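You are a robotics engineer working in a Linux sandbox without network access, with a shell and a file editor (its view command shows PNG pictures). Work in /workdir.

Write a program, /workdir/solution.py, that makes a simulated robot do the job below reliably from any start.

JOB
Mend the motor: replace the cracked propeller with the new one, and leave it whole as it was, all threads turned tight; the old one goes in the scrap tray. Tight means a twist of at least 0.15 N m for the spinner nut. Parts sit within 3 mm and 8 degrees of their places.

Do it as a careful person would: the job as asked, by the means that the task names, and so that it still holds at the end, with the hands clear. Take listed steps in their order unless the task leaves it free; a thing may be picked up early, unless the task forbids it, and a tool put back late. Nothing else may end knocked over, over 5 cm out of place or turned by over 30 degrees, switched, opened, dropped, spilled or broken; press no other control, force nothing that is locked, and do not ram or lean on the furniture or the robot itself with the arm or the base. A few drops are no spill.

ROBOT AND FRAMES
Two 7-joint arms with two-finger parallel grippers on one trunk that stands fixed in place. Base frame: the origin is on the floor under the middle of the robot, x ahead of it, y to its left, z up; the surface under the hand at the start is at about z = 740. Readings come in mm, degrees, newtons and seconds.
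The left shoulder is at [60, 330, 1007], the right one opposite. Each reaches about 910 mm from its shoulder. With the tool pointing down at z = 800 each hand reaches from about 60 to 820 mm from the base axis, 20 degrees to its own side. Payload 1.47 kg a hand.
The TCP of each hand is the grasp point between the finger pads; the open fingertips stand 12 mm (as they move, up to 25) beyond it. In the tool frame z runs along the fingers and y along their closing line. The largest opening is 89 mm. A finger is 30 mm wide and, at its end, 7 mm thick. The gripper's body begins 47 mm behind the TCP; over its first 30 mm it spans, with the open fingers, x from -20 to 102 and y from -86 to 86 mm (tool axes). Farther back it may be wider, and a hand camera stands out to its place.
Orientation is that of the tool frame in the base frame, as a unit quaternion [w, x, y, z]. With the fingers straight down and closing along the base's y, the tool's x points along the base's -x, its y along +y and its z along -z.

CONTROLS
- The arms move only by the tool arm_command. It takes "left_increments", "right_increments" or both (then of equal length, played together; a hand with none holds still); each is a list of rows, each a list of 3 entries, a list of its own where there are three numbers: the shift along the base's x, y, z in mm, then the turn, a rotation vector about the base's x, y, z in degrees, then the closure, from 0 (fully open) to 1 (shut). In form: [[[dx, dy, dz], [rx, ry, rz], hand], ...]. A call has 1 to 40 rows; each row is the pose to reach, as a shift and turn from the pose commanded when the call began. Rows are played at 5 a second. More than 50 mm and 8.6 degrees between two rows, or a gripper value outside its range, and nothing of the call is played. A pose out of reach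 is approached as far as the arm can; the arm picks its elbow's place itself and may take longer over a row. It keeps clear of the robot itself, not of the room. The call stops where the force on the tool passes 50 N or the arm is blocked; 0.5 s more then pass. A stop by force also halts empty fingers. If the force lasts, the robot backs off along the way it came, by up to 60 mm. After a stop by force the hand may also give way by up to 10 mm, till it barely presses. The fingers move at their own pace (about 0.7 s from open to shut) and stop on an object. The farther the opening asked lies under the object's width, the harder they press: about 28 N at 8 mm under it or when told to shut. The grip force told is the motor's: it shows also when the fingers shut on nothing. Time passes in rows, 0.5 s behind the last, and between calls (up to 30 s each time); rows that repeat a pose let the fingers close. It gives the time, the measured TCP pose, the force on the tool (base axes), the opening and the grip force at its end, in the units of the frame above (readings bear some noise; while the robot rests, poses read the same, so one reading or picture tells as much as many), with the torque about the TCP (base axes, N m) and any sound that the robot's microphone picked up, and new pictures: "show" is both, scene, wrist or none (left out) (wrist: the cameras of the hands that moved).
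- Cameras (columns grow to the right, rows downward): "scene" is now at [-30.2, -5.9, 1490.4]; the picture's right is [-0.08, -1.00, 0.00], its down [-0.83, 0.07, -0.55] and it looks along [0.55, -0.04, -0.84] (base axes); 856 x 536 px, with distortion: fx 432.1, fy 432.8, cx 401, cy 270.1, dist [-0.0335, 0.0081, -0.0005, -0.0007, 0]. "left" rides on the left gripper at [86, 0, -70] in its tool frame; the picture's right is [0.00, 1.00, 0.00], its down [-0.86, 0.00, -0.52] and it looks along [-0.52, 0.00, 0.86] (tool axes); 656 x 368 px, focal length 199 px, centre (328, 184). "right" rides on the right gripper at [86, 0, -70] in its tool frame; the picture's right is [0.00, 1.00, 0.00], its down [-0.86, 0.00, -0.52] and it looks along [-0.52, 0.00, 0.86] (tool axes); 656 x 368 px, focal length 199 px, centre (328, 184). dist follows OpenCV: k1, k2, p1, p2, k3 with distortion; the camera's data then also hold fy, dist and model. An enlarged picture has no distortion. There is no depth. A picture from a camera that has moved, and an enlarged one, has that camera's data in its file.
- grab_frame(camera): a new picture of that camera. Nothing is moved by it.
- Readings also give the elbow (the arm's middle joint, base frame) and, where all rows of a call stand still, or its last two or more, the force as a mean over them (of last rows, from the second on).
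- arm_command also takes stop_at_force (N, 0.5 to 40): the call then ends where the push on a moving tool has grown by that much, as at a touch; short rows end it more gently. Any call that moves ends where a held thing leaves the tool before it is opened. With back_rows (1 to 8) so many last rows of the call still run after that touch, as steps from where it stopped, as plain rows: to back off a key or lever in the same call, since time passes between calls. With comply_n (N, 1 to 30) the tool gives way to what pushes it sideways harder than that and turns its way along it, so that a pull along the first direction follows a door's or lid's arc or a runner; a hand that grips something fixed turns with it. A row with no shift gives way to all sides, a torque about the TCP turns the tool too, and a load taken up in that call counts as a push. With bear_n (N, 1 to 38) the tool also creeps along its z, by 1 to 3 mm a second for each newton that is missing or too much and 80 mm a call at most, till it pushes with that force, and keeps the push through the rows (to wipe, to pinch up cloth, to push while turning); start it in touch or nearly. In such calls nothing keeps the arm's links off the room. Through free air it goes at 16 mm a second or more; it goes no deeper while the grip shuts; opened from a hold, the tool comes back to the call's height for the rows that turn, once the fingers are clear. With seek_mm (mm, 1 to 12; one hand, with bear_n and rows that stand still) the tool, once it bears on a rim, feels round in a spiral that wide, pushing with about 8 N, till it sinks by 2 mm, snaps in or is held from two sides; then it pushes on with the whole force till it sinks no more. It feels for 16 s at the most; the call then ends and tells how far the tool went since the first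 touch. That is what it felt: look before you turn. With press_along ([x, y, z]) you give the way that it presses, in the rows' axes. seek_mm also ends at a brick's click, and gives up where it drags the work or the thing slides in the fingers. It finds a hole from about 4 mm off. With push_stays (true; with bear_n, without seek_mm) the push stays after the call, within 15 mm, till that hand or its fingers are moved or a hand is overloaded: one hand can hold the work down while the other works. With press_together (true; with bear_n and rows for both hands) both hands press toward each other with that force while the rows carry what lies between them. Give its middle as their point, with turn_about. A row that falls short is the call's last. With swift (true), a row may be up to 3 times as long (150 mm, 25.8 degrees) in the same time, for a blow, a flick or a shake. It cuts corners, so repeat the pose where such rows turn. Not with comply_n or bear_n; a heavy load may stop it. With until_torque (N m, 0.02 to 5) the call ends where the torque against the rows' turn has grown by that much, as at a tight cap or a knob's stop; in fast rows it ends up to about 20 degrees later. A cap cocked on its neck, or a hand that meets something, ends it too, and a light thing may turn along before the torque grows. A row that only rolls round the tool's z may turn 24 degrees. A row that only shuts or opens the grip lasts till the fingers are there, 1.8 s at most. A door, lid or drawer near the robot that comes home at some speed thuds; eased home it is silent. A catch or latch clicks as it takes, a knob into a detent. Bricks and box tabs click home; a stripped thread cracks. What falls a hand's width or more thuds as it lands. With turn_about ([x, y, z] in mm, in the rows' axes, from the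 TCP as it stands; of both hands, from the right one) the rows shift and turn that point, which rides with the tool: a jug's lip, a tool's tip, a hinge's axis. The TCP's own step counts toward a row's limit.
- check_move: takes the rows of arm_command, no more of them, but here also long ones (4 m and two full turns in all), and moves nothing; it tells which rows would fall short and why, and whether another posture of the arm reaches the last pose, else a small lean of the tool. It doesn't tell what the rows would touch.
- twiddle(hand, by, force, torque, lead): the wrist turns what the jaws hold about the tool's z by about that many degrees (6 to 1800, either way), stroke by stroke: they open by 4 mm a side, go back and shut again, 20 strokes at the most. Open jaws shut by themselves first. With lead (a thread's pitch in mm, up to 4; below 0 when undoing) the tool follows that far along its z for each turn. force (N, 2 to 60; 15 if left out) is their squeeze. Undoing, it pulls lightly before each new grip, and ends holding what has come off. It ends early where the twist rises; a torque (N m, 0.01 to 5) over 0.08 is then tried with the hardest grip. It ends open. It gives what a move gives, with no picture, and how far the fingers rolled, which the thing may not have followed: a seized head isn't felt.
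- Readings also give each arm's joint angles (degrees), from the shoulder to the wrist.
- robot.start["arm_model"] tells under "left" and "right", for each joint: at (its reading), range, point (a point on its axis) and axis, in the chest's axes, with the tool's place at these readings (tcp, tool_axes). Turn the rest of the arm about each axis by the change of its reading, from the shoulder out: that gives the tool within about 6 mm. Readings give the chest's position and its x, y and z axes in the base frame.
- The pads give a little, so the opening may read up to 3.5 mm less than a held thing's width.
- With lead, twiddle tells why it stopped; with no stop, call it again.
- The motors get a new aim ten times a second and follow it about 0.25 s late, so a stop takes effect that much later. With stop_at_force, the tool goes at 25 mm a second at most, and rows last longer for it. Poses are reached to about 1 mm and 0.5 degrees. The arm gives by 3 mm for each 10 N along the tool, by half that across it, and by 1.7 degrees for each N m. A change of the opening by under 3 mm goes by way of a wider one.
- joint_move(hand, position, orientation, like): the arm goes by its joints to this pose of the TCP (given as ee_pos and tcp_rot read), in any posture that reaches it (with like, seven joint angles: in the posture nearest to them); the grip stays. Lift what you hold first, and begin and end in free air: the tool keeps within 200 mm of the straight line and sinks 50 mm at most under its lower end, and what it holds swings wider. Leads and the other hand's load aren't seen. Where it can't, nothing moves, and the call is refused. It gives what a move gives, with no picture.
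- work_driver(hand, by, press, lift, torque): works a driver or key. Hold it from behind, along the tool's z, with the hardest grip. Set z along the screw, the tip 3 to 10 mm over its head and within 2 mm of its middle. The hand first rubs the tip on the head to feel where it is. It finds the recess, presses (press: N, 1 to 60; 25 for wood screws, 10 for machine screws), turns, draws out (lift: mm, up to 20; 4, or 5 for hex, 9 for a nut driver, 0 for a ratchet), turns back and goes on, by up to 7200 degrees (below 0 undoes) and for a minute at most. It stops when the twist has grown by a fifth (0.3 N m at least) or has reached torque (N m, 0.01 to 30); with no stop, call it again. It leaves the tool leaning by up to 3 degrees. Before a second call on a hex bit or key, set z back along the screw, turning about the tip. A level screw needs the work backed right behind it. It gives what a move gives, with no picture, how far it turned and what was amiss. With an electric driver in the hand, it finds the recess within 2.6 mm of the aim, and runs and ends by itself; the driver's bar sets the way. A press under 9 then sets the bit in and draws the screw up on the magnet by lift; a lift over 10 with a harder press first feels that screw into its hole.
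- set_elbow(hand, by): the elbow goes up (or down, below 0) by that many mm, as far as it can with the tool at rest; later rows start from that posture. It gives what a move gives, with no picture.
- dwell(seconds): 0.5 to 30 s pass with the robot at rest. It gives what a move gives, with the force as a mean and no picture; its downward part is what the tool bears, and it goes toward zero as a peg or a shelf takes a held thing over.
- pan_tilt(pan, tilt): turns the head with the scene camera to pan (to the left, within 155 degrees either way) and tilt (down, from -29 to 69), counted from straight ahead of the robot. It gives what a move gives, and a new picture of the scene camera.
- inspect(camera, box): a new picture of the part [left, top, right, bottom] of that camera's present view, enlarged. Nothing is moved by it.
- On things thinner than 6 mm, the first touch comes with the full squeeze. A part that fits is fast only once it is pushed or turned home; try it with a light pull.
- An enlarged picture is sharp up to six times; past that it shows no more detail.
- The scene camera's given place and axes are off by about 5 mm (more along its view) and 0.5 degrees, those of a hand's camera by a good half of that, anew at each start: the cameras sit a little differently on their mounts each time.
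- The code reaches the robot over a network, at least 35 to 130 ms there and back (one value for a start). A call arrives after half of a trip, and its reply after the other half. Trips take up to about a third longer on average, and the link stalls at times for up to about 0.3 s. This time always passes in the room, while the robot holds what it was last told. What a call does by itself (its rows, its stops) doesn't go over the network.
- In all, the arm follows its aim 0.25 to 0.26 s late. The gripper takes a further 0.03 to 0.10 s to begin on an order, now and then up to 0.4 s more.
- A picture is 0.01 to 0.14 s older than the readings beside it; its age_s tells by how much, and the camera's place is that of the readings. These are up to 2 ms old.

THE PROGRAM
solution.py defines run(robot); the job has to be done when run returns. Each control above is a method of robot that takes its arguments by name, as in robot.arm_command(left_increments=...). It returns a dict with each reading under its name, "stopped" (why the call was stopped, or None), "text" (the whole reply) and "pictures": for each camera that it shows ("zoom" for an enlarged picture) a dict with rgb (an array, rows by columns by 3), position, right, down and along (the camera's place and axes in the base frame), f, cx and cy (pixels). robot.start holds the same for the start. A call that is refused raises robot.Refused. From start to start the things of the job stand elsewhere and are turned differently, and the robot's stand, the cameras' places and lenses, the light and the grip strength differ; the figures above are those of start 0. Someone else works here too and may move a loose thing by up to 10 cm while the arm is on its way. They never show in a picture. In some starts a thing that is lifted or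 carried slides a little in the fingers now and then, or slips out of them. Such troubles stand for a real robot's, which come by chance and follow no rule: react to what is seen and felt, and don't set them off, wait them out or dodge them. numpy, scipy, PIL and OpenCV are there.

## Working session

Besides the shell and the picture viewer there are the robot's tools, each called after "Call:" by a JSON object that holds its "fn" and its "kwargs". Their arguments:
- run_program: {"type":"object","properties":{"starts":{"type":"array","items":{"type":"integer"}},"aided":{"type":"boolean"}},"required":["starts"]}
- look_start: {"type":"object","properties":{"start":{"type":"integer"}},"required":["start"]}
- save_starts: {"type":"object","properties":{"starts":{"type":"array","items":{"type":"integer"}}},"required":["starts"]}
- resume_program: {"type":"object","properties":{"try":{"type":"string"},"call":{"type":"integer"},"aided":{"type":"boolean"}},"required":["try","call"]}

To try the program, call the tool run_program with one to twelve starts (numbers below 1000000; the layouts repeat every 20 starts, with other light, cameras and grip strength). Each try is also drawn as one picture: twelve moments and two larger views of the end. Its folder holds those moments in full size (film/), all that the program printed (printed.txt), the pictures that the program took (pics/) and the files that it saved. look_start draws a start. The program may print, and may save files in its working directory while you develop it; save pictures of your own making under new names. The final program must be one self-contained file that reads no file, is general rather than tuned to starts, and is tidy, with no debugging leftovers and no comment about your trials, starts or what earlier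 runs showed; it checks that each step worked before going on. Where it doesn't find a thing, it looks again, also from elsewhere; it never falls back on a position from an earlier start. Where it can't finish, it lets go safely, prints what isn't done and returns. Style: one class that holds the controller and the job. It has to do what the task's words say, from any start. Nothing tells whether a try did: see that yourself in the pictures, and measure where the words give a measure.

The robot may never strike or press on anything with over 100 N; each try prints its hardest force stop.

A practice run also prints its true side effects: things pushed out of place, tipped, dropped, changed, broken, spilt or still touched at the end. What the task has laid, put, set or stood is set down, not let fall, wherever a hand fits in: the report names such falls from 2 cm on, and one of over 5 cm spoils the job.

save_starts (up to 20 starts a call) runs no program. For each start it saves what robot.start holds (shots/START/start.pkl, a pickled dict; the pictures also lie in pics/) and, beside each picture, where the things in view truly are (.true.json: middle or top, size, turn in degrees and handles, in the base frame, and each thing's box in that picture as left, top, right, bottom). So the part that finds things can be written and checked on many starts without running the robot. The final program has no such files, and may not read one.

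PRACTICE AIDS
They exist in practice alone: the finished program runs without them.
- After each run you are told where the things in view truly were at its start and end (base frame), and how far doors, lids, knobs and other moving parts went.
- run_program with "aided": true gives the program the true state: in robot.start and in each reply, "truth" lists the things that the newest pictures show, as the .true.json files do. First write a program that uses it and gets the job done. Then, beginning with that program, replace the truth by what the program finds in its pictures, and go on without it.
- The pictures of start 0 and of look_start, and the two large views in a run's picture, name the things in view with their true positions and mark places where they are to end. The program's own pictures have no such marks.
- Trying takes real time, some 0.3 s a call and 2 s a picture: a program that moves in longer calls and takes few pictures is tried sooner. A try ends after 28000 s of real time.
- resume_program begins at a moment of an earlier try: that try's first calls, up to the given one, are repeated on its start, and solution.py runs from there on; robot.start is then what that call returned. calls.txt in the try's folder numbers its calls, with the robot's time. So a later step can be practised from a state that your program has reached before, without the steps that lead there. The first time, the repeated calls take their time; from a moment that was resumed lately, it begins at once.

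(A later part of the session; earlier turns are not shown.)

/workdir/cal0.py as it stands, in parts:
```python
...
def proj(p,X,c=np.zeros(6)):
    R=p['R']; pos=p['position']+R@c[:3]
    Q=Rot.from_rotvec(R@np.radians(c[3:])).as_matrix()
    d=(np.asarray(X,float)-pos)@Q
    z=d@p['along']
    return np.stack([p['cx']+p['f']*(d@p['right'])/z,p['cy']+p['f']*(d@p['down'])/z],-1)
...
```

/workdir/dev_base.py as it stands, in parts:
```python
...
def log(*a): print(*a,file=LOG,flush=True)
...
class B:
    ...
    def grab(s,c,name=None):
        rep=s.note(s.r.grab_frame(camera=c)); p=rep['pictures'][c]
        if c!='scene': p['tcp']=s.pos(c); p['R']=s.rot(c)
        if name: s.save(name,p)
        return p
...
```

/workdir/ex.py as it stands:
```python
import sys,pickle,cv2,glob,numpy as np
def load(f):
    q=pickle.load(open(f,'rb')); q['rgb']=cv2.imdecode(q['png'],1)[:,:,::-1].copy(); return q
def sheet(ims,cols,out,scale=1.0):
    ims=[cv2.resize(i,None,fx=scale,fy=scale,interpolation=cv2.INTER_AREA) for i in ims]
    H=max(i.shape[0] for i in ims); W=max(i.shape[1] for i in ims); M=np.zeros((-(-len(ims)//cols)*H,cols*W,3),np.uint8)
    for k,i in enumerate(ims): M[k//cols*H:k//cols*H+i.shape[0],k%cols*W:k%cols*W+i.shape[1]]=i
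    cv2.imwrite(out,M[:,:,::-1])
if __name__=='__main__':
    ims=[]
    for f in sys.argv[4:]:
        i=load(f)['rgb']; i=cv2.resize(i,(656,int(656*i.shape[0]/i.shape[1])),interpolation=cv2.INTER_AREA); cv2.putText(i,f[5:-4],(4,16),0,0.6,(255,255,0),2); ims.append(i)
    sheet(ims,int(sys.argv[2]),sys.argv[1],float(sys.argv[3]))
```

View /workdir/tmp/a.png

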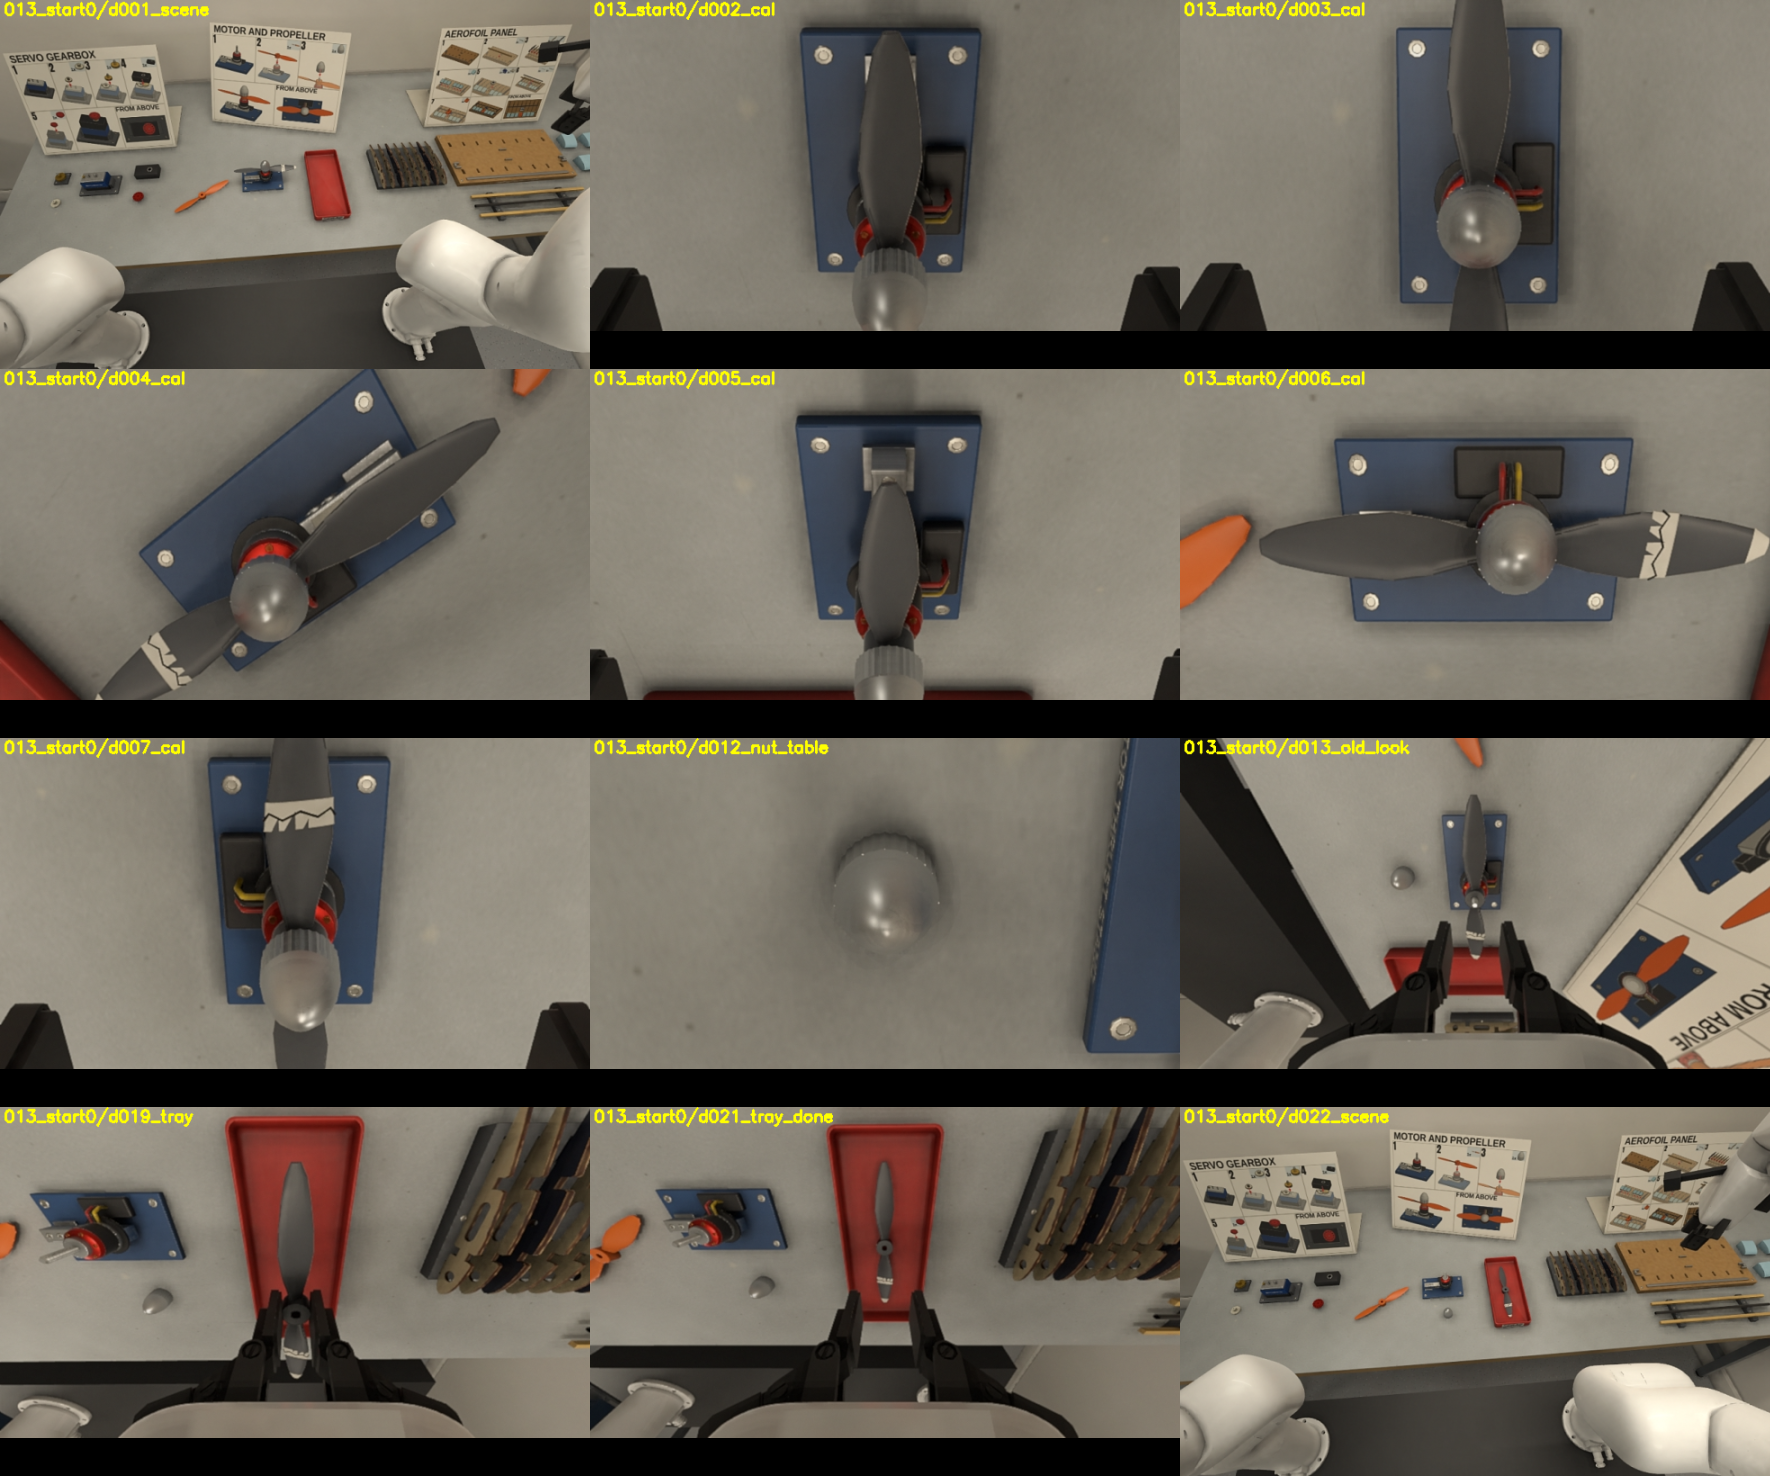

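View /workdir/tmp/b.png

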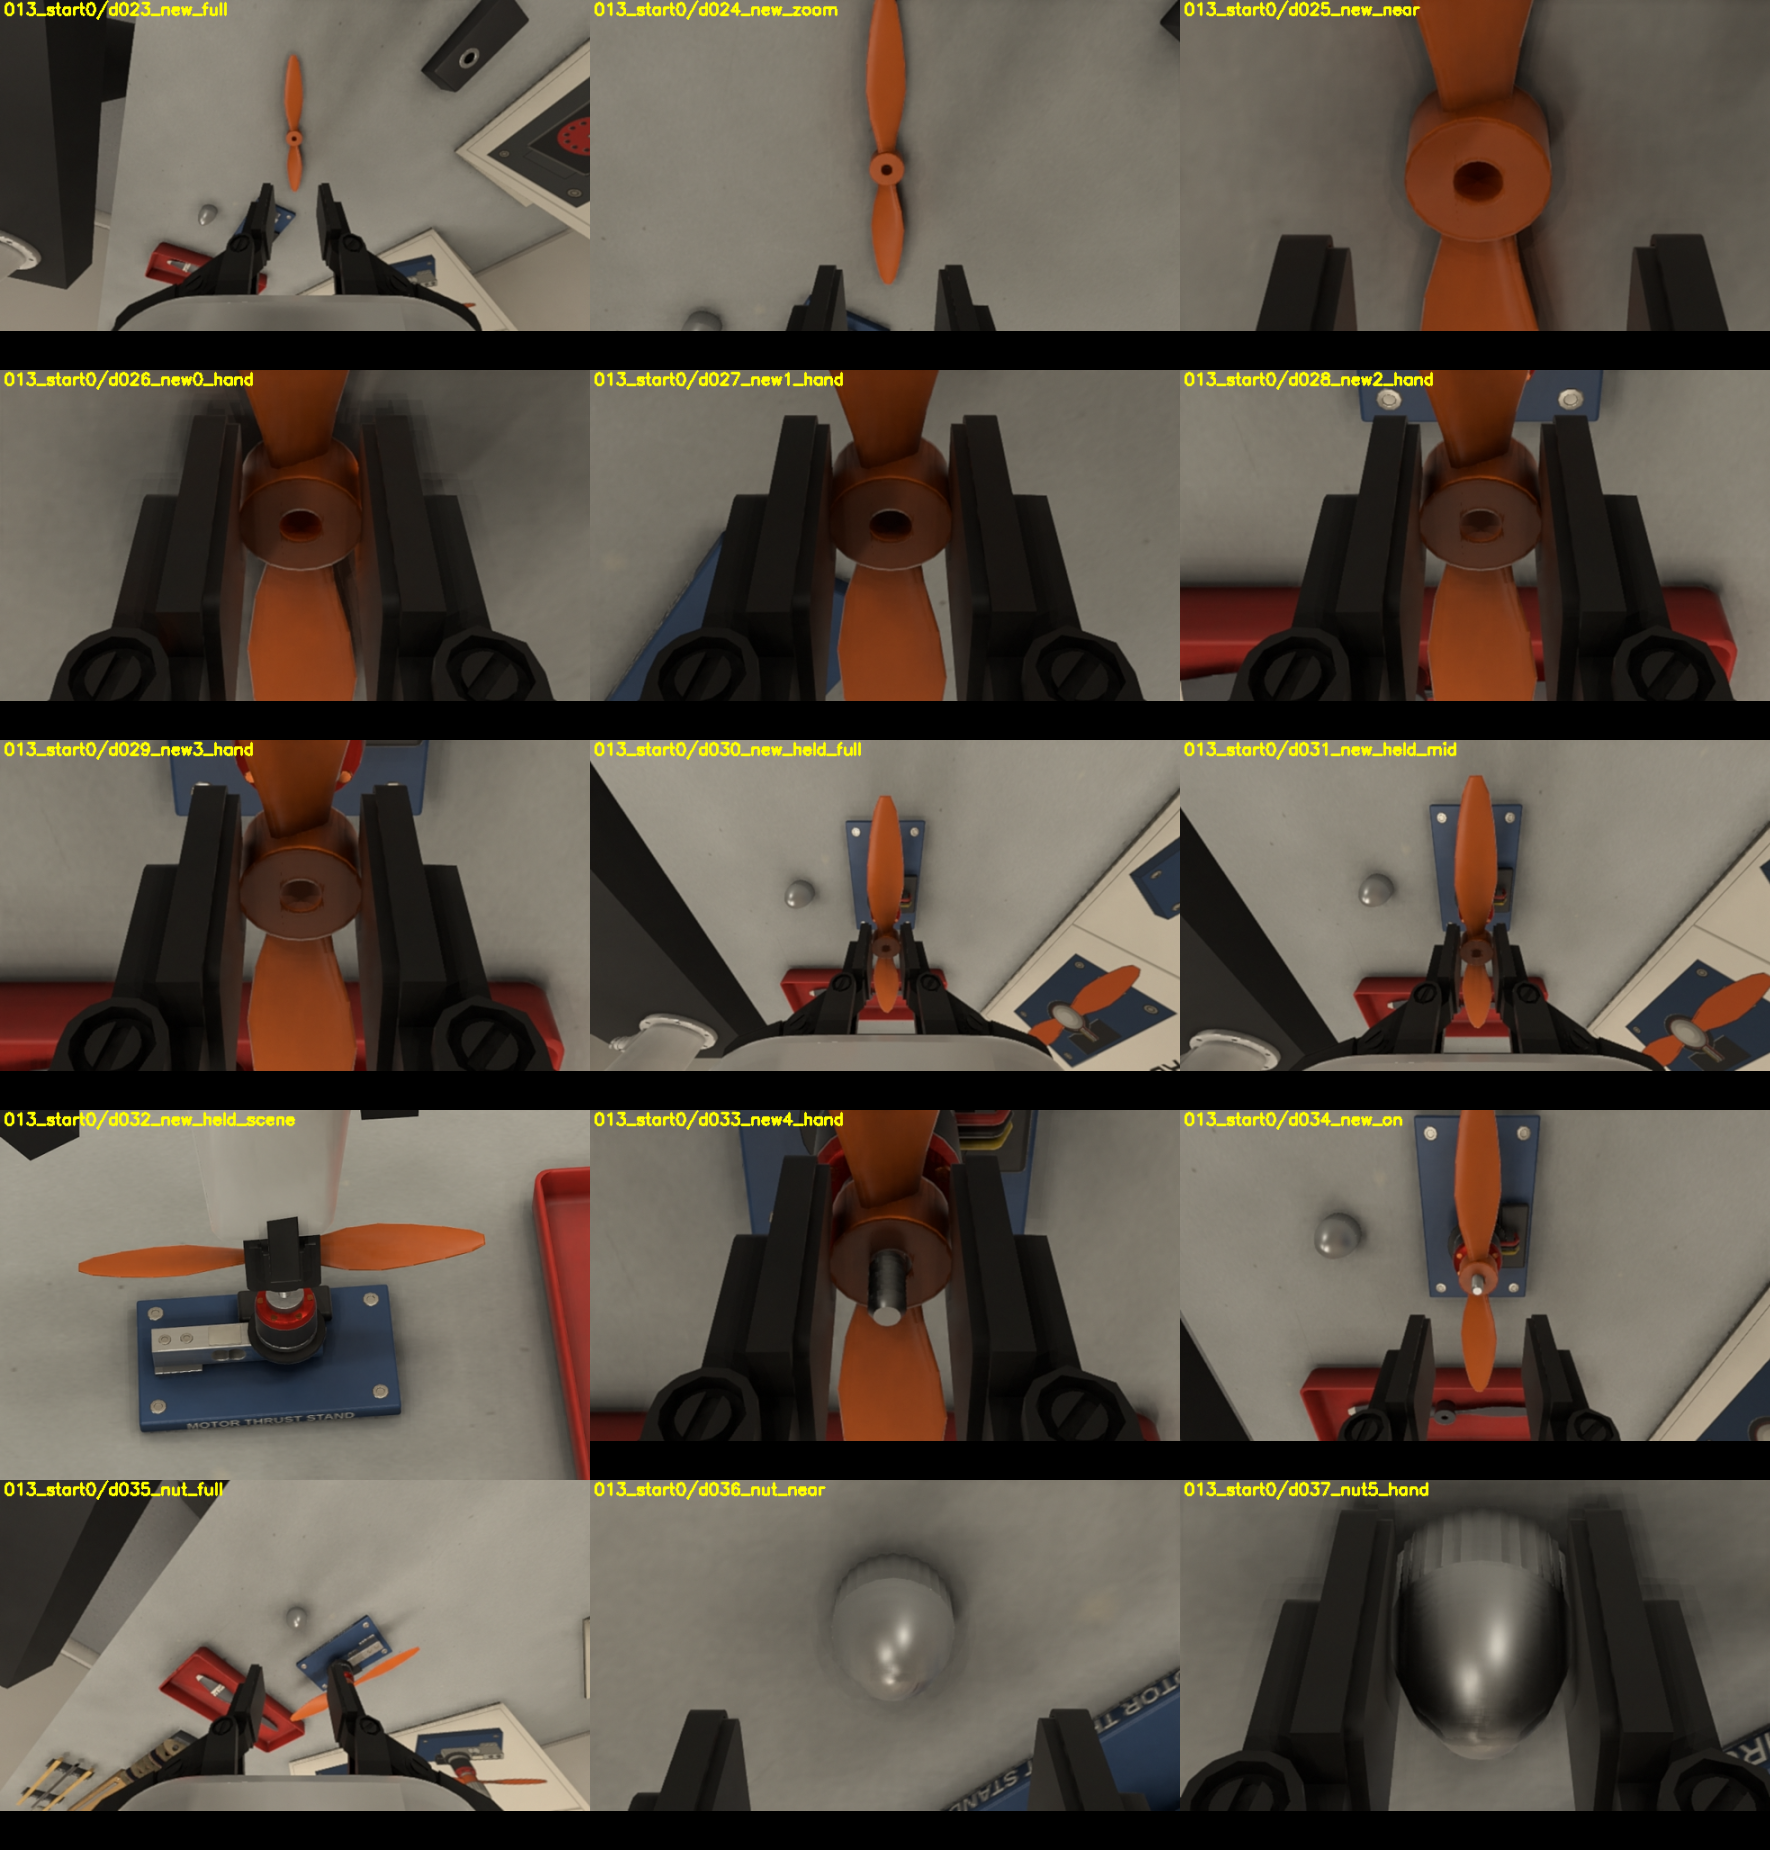

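```bash
cd /workdir && cat > per0.py <<'EOF'
import pickle,json,glob,numpy as np,cv2
from ex import load,sheet
def project(p,X):
    d=np.asarray(X,float)-p['position']; z=np.maximum(d@p['along'],1e-3)
    x,y=d@p['right']/z,d@p['down']/z
    if p.get('dist') is not None:
        k1,k2,p1,p2,k3=p['dist']; r=x*x+y*y; g=1+r*(k1+r*(k2+r*k3))
        x,y=x*g+2*p1*x*y+p2*(r+2*x*x),y*g+p1*(r+2*y*y)+2*p2*x*y
    return np.stack([p['cx']+p['f']*x,p['cy']+p.get('fy',p['f'])*y],-1)
ims=[]
for k in range(20):
    s=pickle.load(open(f'shots/{k}/start.pkl','rb')); p=s['pictures']['scene']
    if k==0: print({a:(b if a!='rgb' else b.shape) for a,b in p.items()}); print({a:(b if a!='rgb' else b.shape) for a,b in s['pictures']['left'].items()}); print(s.keys())
    gx,gy=np.meshgrid(np.arange(1000,150,-2.),np.arange(600,-600,-2.),indexing='ij')
    uv=project(p,np.stack([gx,gy,gx*0+746],-1)).astype('f4')-.5
    o=cv2.remap(p['rgb'],uv[...,0],uv[...,1],cv2.INTER_LINEAR); cv2.putText(o,str(k),(5,25),0,1,(255,255,0),2); ims.append(o)
sheet(ims,4,'tmp/a.png',0.8)
EOF
python3 per0.py; cat shots/0/pics/*scene*.true.json | head -c 2500
```

```text
{'position': array([ -30.2,   -5.9, 1490.4]), 'right': array([-0.0823, -0.9966,  0.    ]), 'down': array([-0.8343,  0.0689, -0.5469]), 'along': array([ 0.5451, -0.045 , -0.8372]), 'f': 432.1, 'cx': 401.0, 'cy': 270.1, 'fy': 432.8, 'dist': array([-0.0335,  0.0081, -0.0005, -0.0007,  0.    ]), 'model': 'radial', 'age_s': 0.023, 'rgb': (536, 856, 3)}
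{'position': array([ 335.7,  188.9, 1104.7]), 'right': array([ 4.e-04,  1.e+00, -1.e-04]), 'down': array([ 8.563e-01, -3.000e-04,  5.165e-01]), 'along': array([ 5.165e-01, -3.000e-04, -8.563e-01]), 'f': 199.0, 'cx': 328.0, 'cy': 184.0, 'age_s': 0.037, 'rgb': (368, 656, 3)}
dict_keys(['stopped', 'text', 't', 'left_ee_pos', 'left_tcp_rot', 'left_wrist_force', 'left_torque', 'left_opening', 'left_gripper_force', 'left_joint angles', 'left_elbow', 'right_ee_pos', 'right_tcp_rot', 'right_wrist_force', 'right_torque', 'right_opening', 'right_gripper_force', 'right_joint angles', 'right_elbow', 'chest position', 'chest axes', 'head pan, tilt', 'pictures', 'arm_model'])
{"time_s": 0.0, "things": [{"name": "new propeller", "centre": [425.0, 166.0, 746.0], "size": [176.0, 21.0, 12.0], "yaw": 122.0, "tilt": 0, "foot_top_z": [740.0, 752.0], "box": [253, 261, 331, 309]}, {"name": "spinner nut", "centre": [465.0, -20.0, 822.0], "size": [26.0, 26.0, 31.0], "yaw": -90.0, "tilt": 0, "foot_top_z": [806.0, 837.0], "box": [377, 233, 391, 249]}, {"name": "cracked propeller", "centre": [465.0, -20.0, 800.0], "size": [176.0, 21.0, 12.0], "yaw": -90.0, "tilt": 0, "foot_top_z": [794.0, 806.0], "box": [339, 238, 429, 252]}, {"name": "scrap", "top": [435.0, -195.0, 744.0], "size": [94.0, 224.0], "yaw": -90.0}, {"name": "servo wheel", "centre": [435.0, 350.0, 745.0], "size": [30.0, 30.0, 11.0], "yaw": -90.0, "tilt": 0, "foot_top_z": [740.0, 751.0], "box": [192, 279, 209, 293]}, {"name": "gear cover", "centre": [520.0, 335.0, 751.0], "size": [70.0, 38.0, 22.0], "yaw": -90.0, "tilt": 0, "foot_top_z": [740.0, 762.0], "box": [194, 238, 234, 261]}, {"name": "scrap tray", "centre": [435.0, -195.0, 752.0], "size": [100.0, 230.0, 25.0], "yaw": -90.0, "tilt": 0, "foot_top_z": [740.0, 765.0], "box": [441, 217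, 509, 320]}, {"name": "plywood rib", "centre": [480.0, -359.0, 763.0], "size": [4.0, 170.0, 37.0], "yaw": -90.0, "tilt": 0, "foot_top_z": [745.0, 782.0], "box": [536, 210, 560, 274]}, {"name": "plywood rib", "centre": [480.0, -385.0, 763.0], "size": [4.0, 170.0, 37.0], "yaw": -90.0, "tilt": 0, "foot_top_z": [745.0, 782.0], "box": [547, 209, 573, 273]}, {"name": "end rib", "centre": [480.0, -411.0, 763.0], "size": [6.0, 170.0, 37.0], "yaw": -90.0, "tilt": 0, "foot_top_z": [745.0, 782.0], "box": [557, 208, 586, 272]}, {"name": "plywood rib", "centre": [480.0, -437.0, 763.0], "size": [4.0, 170.0, 37.0], "yaw": -90.0, "tilt": 0, "foot_top_z": [745.0, 782.0], "box": [570, 208, 598, 271]}]}
```

View /workdir/tmp/a.png

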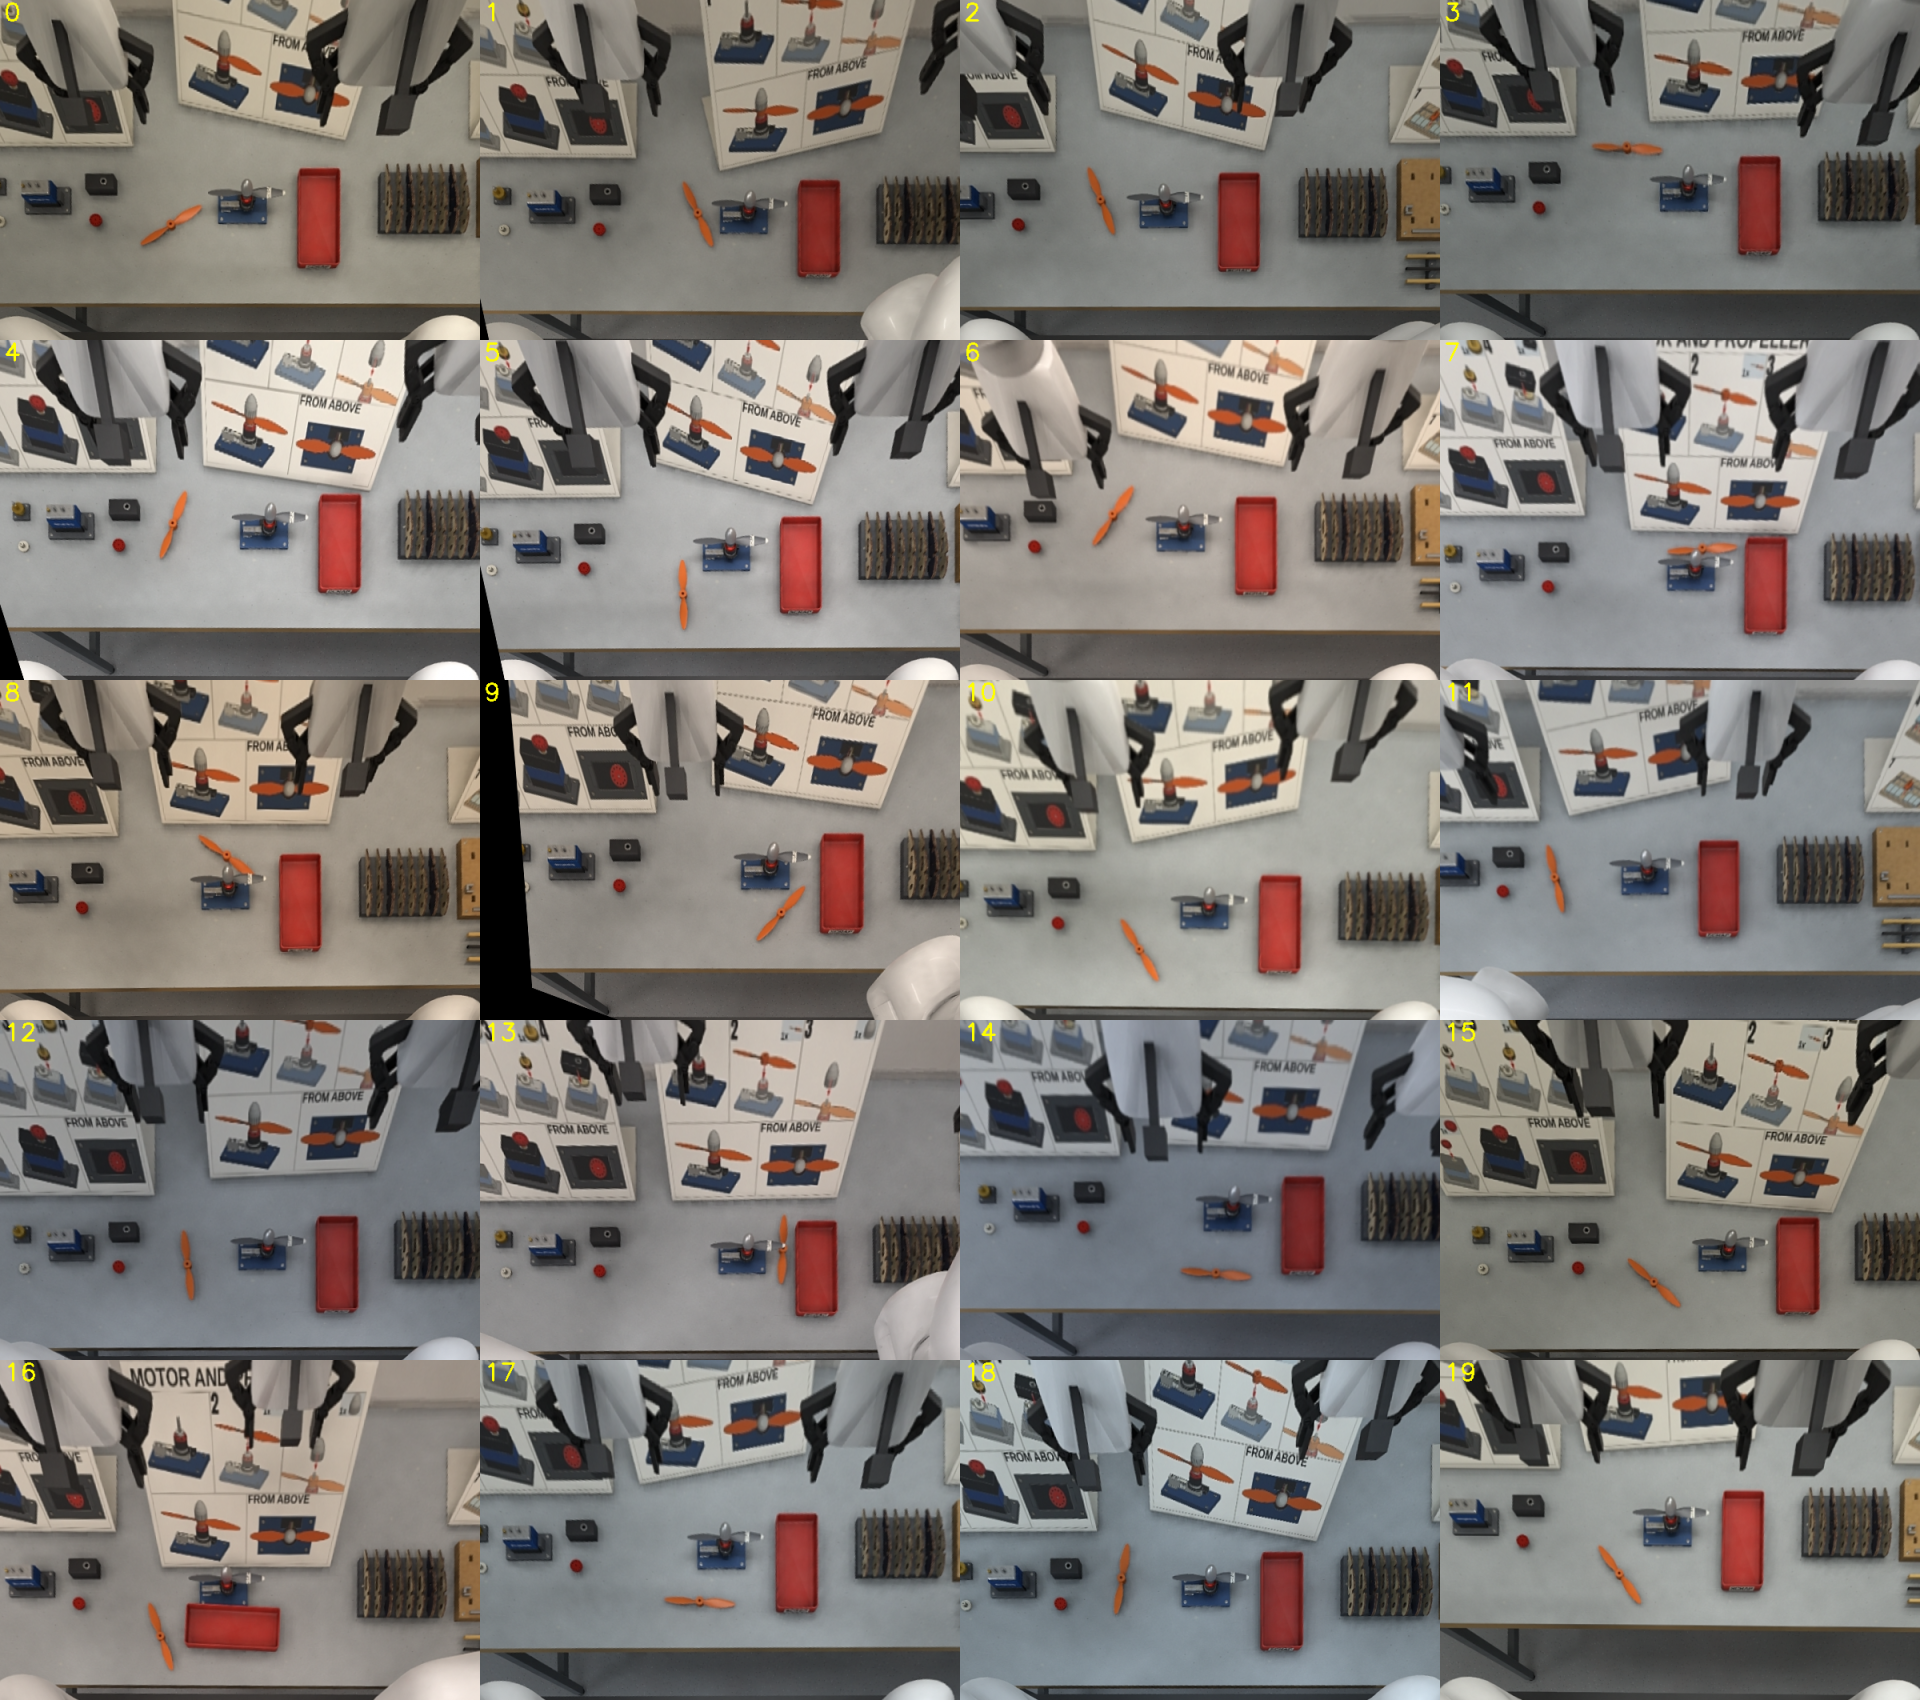

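```bash
cd /workdir && cat > per1.py <<'EOF'
import pickle,json,glob,numpy as np,cv2
from ex import load,sheet
def project(p,X):
    d=np.asarray(X,float)-p['position']; z=np.maximum(d@p['along'],1e-3)
    x,y=d@p['right']/z,d@p['down']/z
    if p.get('dist') is not None:
        k1,k2,p1,p2,k3=p['dist']; r=x*x+y*y; g=1+r*(k1+r*(k2+r*k3))
        x,y=x*g+2*p1*x*y+p2*(r+2*x*x),y*g+p1*(r+2*y*y)+2*p2*x*y
    return np.stack([p['cx']+p['f']*x,p['cy']+p.get('fy',p['f'])*y],-1)
ims=[];ims2=[]
for k in range(20):
    s=pickle.load(open(f'shots/{k}/start.pkl','rb')); p=s['pictures']['scene']
    T={t['name']:t for t in json.load(open(glob.glob(f'shots/{k}/pics/*scene*.true.json')[0]))['things']}
    gx,gy=np.meshgrid(np.arange(850,200,-2.),np.arange(500,-500,-2.),indexing='ij')
    uv=project(p,np.stack([gx,gy,gx*0+746],-1)).astype('f4')-.5
    o=cv2.remap(p['rgb'],uv[...,0],uv[...,1],cv2.INTER_LINEAR).astype('f4')
    w=np.median(o[(gx<600)&(gx>300)&(abs(gy)<350)],0); o/=w
    o=cv2.GaussianBlur(o,(0,0),0.7)
    def at(x,y,r=1): i=int((850-x)/2); j=int((500-y)/2); return o[i-r:i+r+1,j-r:j+r+1].mean((0,1))
    m=o[...,0]-o[...,2]
    n=T['new propeller']; win=(np.hypot(gx-n['centre'][0],gy-n['centre'][1])<50)&(m>0.5)&(o[...,1]>0.55)
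    A=T['spinner nut']['centre']
    b=(np.hypot(gx-A[0],gy-A[1])<60)&(o[...,2]-o[...,0]>0.2)
    print(k,w,'orange',np.median(o[win],0).round(2),'tray',at(*T['scrap tray']['centre'][:2],5).round(2),'blue',np.median(o[b],0).round(2))
    ims.append(cv2.applyColorMap(np.clip((o.mean(-1)-0.6)*255,0,255).astype('u1'),cv2.COLORMAP_JET)[...,::-1])
    ims2.append(cv2.applyColorMap(np.clip((np.log(o[...,0]+.02)-np.log(o[...,2]+.02))*500+100,0,255).astype('u1'),cv2.COLORMAP_JET)[...,::-1])
sheet(ims,4,'tmp/a.png',0.8);sheet(ims2,4,'tmp/b.png',0.8)
EOF
python3 per1.py
```

```text
0 [145. 135. 122.] orange [1.18 0.67 0.44] tray [1.2  0.45 0.41] blue [0.33 0.45 0.63]
1 [121. 115. 109.] orange [1.27 0.69 0.34] tray [1.1  0.36 0.32] blue [0.3  0.42 0.61]
2 [123. 122. 119.] orange [1.27 0.65 0.3 ] tray [1.15 0.38 0.35] blue [0.31 0.43 0.62]
3 [121. 123. 121.] orange [1.19 0.71 0.46] tray [1.15 0.39 0.36] blue [0.3  0.42 0.6 ]
4 [176. 171. 169.] orange [1.19 0.65 0.33] tray [1.14 0.41 0.38] blue [0.32 0.44 0.63]
5 [169. 165. 163.] orange [1.21 0.64 0.32] tray [1.21 0.45 0.42] blue [0.34 0.46 0.65]
6 [165. 155. 147.] orange [1.25 0.71 0.39] tray [1.17 0.43 0.39] blue [0.34 0.45 0.64]
7 [146. 144. 147.] orange [1.21 0.67 0.43] tray [1.13 0.43 0.4 ] blue [0.32 0.44 0.62]
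8 [150. 136. 122.] orange [1.26 0.69 0.38] tray [1.15 0.4  0.36] blue [0.31 0.41 0.59]
9 [148. 139. 132.] orange [1.3  0.69 0.34] tray [1.15 0.39 0.35] blue [0.32 0.44 0.63]
10 [163. 159. 152.] orange [1.21 0.67 0.35] tray [1.16 0.43 0.39] blue [0.33 0.44 0.62]
11 [138. 140. 144.] orange [1.24 0.65 0.34] tray [1.08 0.37 0.34] blue [0.31 0.42 0.6 ]
12 [112. 114. 120.] orange [1.23 0.65 0.33] tray [1.16 0.4  0.37] blue [0.3  0.41 0.59]
13 [134. 128. 128.] orange [1.19 0.64 0.32] tray [1.14 0.41 0.38] blue [0.32 0.44 0.63]
14 [109. 116. 125.] orange [1.25 0.66 0.44] tray [1.08 0.34 0.31] blue [0.29 0.39 0.57]
15 [124. 120. 112.] orange [1.23 0.66 0.36] tray [1.22 0.44 0.41] blue [0.32 0.44 0.62]
16 [139. 130. 125.] orange [1.26 0.71 0.36] tray [1.21 0.39 0.34] blue [0.27 0.36 0.52]
17 [137. 139. 142.] orange [1.23 0.73 0.51] tray [1.18 0.43 0.4 ] blue [0.32 0.44 0.63]
18 [119. 126. 133.] orange [1.21 0.64 0.32] tray [1.14 0.4  0.37] blue [0.32 0.45 0.64]
19 [152. 153. 149.] orange [1.25 0.65 0.32] tray [1.18 0.41 0.37] blue [0.32 0.44 0.64]
```

View /workdir/tmp/b.png

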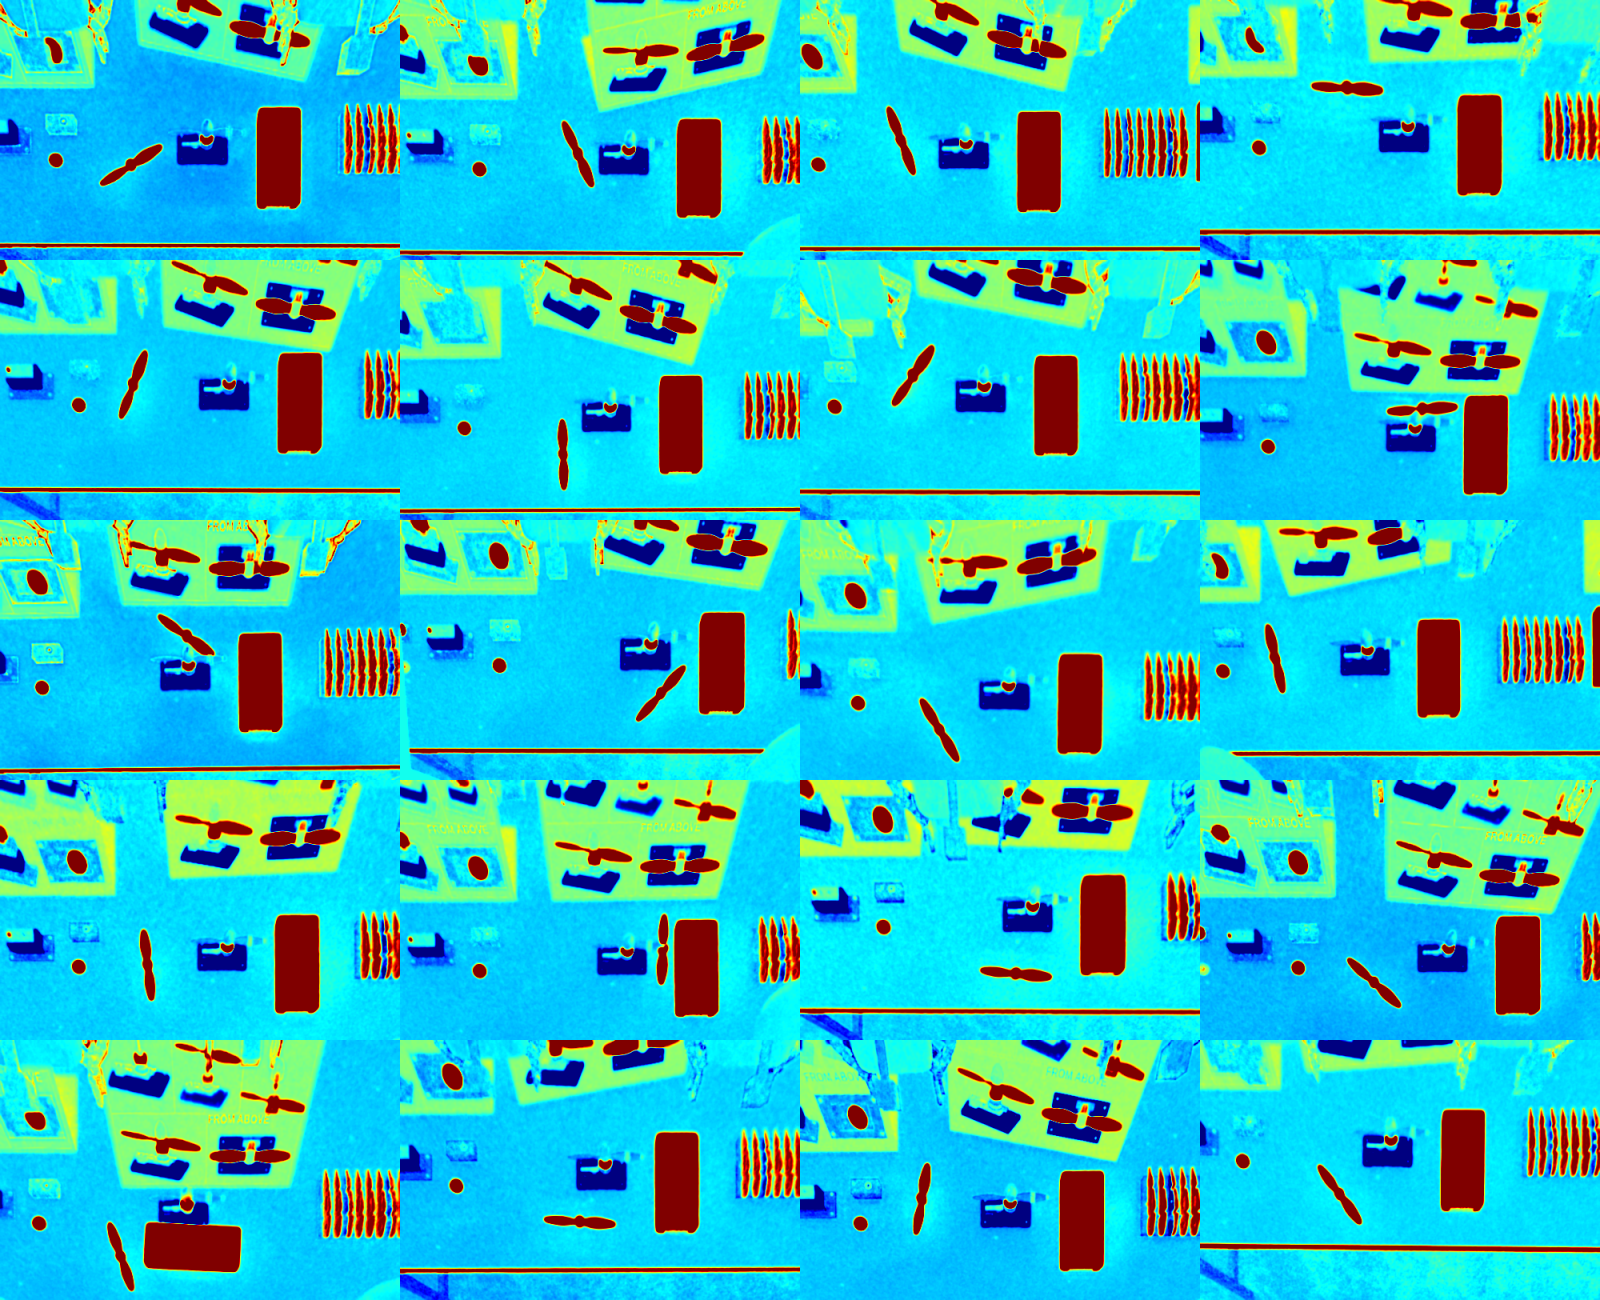

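```bash
cd /workdir && cat > pv.py <<'EOF'
import pickle,json,glob,numpy as np,cv2
from ex import load,sheet
from scipy.spatial.transform import Rotation as Rot
from scipy.optimize import least_squares,minimize
from scipy import ndimage as ndi
def project(p,X):
    d=np.asarray(X,float)-p['position']; z=np.maximum(d@p['along'],1e-3)
    x,y=d@p['right']/z,d@p['down']/z
    if p.get('dist') is not None:
        k1,k2,p1,p2,k3=p['dist']; r=np.minimum(x*x+y*y,3); g=1+r*(k1+r*(k2+r*k3))
        x,y=x*g+2*p1*x*y+p2*(r+2*x*x),y*g+p1*(r+2*y*y)+2*p2*x*y
    return np.stack([p['cx']+p['f']*x,p['cy']+p.get('fy',p['f'])*y],-1)
def remount(p,c):
    R=p['R']; Q=Rot.from_rotvec(R@np.radians(c[3:])).as_matrix()
    return dict(p,position=p['position']+R@c[:3],**{k:Q@p[k] for k in('right','down','along')})
def balance(rgb):
    im=rgb.astype('f4'); px=im[::4,::4].reshape(-1,3)+1
    px=px[(px[:,1]>60)&(px.max(1)<1.45*px.min(1))]
    return im/np.median(px,0).astype('f4')
def ortho(p,C,half,s,im=None,yaw=0):
    n=int(half/s); a=np.arange(-n,n+1)*s
    gx,gy=np.meshgrid(a,a,indexing='ij'); X=np.stack([gx,gy,gx*0],-1)@Rot.from_euler('z',yaw,degrees=True).as_matrix().T+C
    uv=(project(p,X)-.5).astype('f4')
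    return cv2.remap(balance(p['rgb']) if im is None else im,uv[...,0],uv[...,1],cv2.INTER_LINEAR),X
def disc(r,s,R=None):
    n=int((R or r)/s); a=np.arange(-n,n+1)*s
    return (np.hypot(*np.meshgrid(a,a))<=r).astype('f4')
def screws(p,C):
    s=0.3; o,X=ortho(p,C,90,s)
    o=cv2.GaussianBlur(o,(0,0),1)
    blue=((o[...,2]>1.35*o[...,0]+.02)).astype('f4')
    ring=disc(7.5,s)-disc(5.7,s,7.5); core=disc(3,s)
    sc=np.minimum(cv2.filter2D(blue,-1,ring/ring.sum()),cv2.filter2D(((1-blue)*(o[...,0]>.6)).astype('f4'),-1,core/core.sum())+.15)
    lab,k=ndi.label(sc>.9); out=[]
    for c in ndi.center_of_mass(sc,lab,range(1,k+1)):
        c=X[int(round(c[0])),int(round(c[1]))]
        for _ in range(2):
            r=np.linalg.norm(X-c,axis=-1); m=r<6
            v=o[m][:,0]; lo=np.median(o[(r>6)&(r<7.5)][:,0]); hi=np.median(o[r<4][:,0])
            w=np.clip((v-lo)/(hi-lo)*2.5-.5,0,1); c=w@X[m]/w.sum()
        out.append((c,w.sum()*s*s))
    return out
RECT=np.array([[-26,-41,0],[-26,61,0],[26,-41,0],[26,61,0.]])
def calib(P,A,verbose=False):
    obs=[]; areas=[]
    for p in P:
        for X,a in screws(p,A+[0,10,749]):
            obs.append((p,int(X[0]>A[0])*2+int(X[1]>A[1]),project(p,X))); areas.append(a)
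    def res(v):
        S=RECT@Rot.from_euler('z',v[9],degrees=True).as_matrix().T+v[6:9]
        return np.concatenate([(project(remount(p,v[:6]),S[k])-u)*250/p['f']/.1 for p,k,u in obs]+[v[:3]/4,v[3:6]/.4])
    f=least_squares(res,np.r_[np.zeros(6),A+[0,0,749],0],loss='soft_l1')
    if verbose: print(len(obs),'a%.0f+-%.1f'%(np.mean(areas),np.std(areas)),'rms %.2f max %.2f'%(.1*np.sqrt(np.mean(f.fun[:-6]**2)),.1*abs(f.fun[:-6]).max()),f.x[:6].round(2),'axis',(f.x[6:9]-A).round(2),f.x[9].round(2))
    return f.x
if __name__=='__main__':
    cal={}
    for r in sorted(glob.glob('runs/01[23]*')):
        P=[load(f) for f in sorted(glob.glob(r+'/d*_cal.pkl'))]
        A=np.array(P[0]['truth']['spinner nut']['centre'])*[1,1,0]
        print(r[5:],P[0]['hand'][0],end=' '); cal[r]=calib(P,A,True)
    pickle.dump(cal,open('tmp/cal.pkl','wb'))
EOF
time python3 pv.py
```

```text
012_start13 r 22 a43+-2.7 rms 0.05 max 0.13 [ 0.88  0.18 -3.87 -0.08  0.   -0.26] axis [-1.170e+00 -3.700e-01  7.477e+02] 0.05
012_start7 r 22 a47+-3.3 rms 0.13 max 0.38 [-0.93 -0.68  3.99 -0.09  0.05 -0.15] axis [ 4.9000e-01 -6.0000e-01  7.4875e+02] -0.04
013_start0 r 21 a42+-3.0 rms 0.11 max 0.34 [ 0.49 -0.29 -3.27  0.07  0.07  0.13] axis [-1.4000e-01 -8.8000e-01  7.4778e+02] 0.07
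013_start1 r 22 a47+-3.0 rms 0.07 max 0.19 [-3.39  0.03  3.29  0.11  0.16 -0.11] axis [-1.0000e-01  7.3000e-01  7.4817e+02] -0.15
013_start2 l 22 a43+-3.6 rms 0.09 max 0.22 [-0.17 -1.32  1.02 -0.21 -0.12 -0.3 ] axis [-4.8000e-01  6.1000e-01  7.4861e+02] 0.08
013_start3 l 22 a44+-3.2 rms 0.14 max 0.39 [-2.72  2.71 -1.69  0.41  0.09  0.31] axis [7.6000e-01 2.6000e-01 7.4855e+02] -0.08
013_start5 r 22 a44+-3.0 rms 0.09 max 0.22 [-5.18 -1.21  7.05 -0.08  0.07  0.04] axis [ 9.4000e-01 -6.0000e-02  7.4851e+02] 0.04
013_start6 l 22 a45+-2.8 rms 0.07 max 0.17 [-2.98 -1.69  2.    0.08  0.12  0.03] axis [-3.7000e-01 -6.1000e-01  7.4852e+02] 0.05
013_start7 r 22 a47+-3.6 rms 0.11 max 0.27 [-0.85 -0.53  4.04 -0.07  0.03 -0.1 ] axis [ 4.5000e-01 -5.8000e-01  7.4879e+02] -0.08
013_start8 l 22 a45+-4.3 rms 0.12 max 0.31 [-2.08  0.33  3.17 -0.05  0.04 -0.08] axis [6.000e-01 5.000e-02 7.485e+02] 0.06
013_start9 r 22 a47+-3.7 rms 0.09 max 0.18 [-2.63 -2.03  2.24 -0.13  0.05  0.01] axis [6.7000e-01 2.0000e-01 7.4858e+02] 0.05
real	0m19.871s
user	0m18.466s
sys	0m1.748s
```

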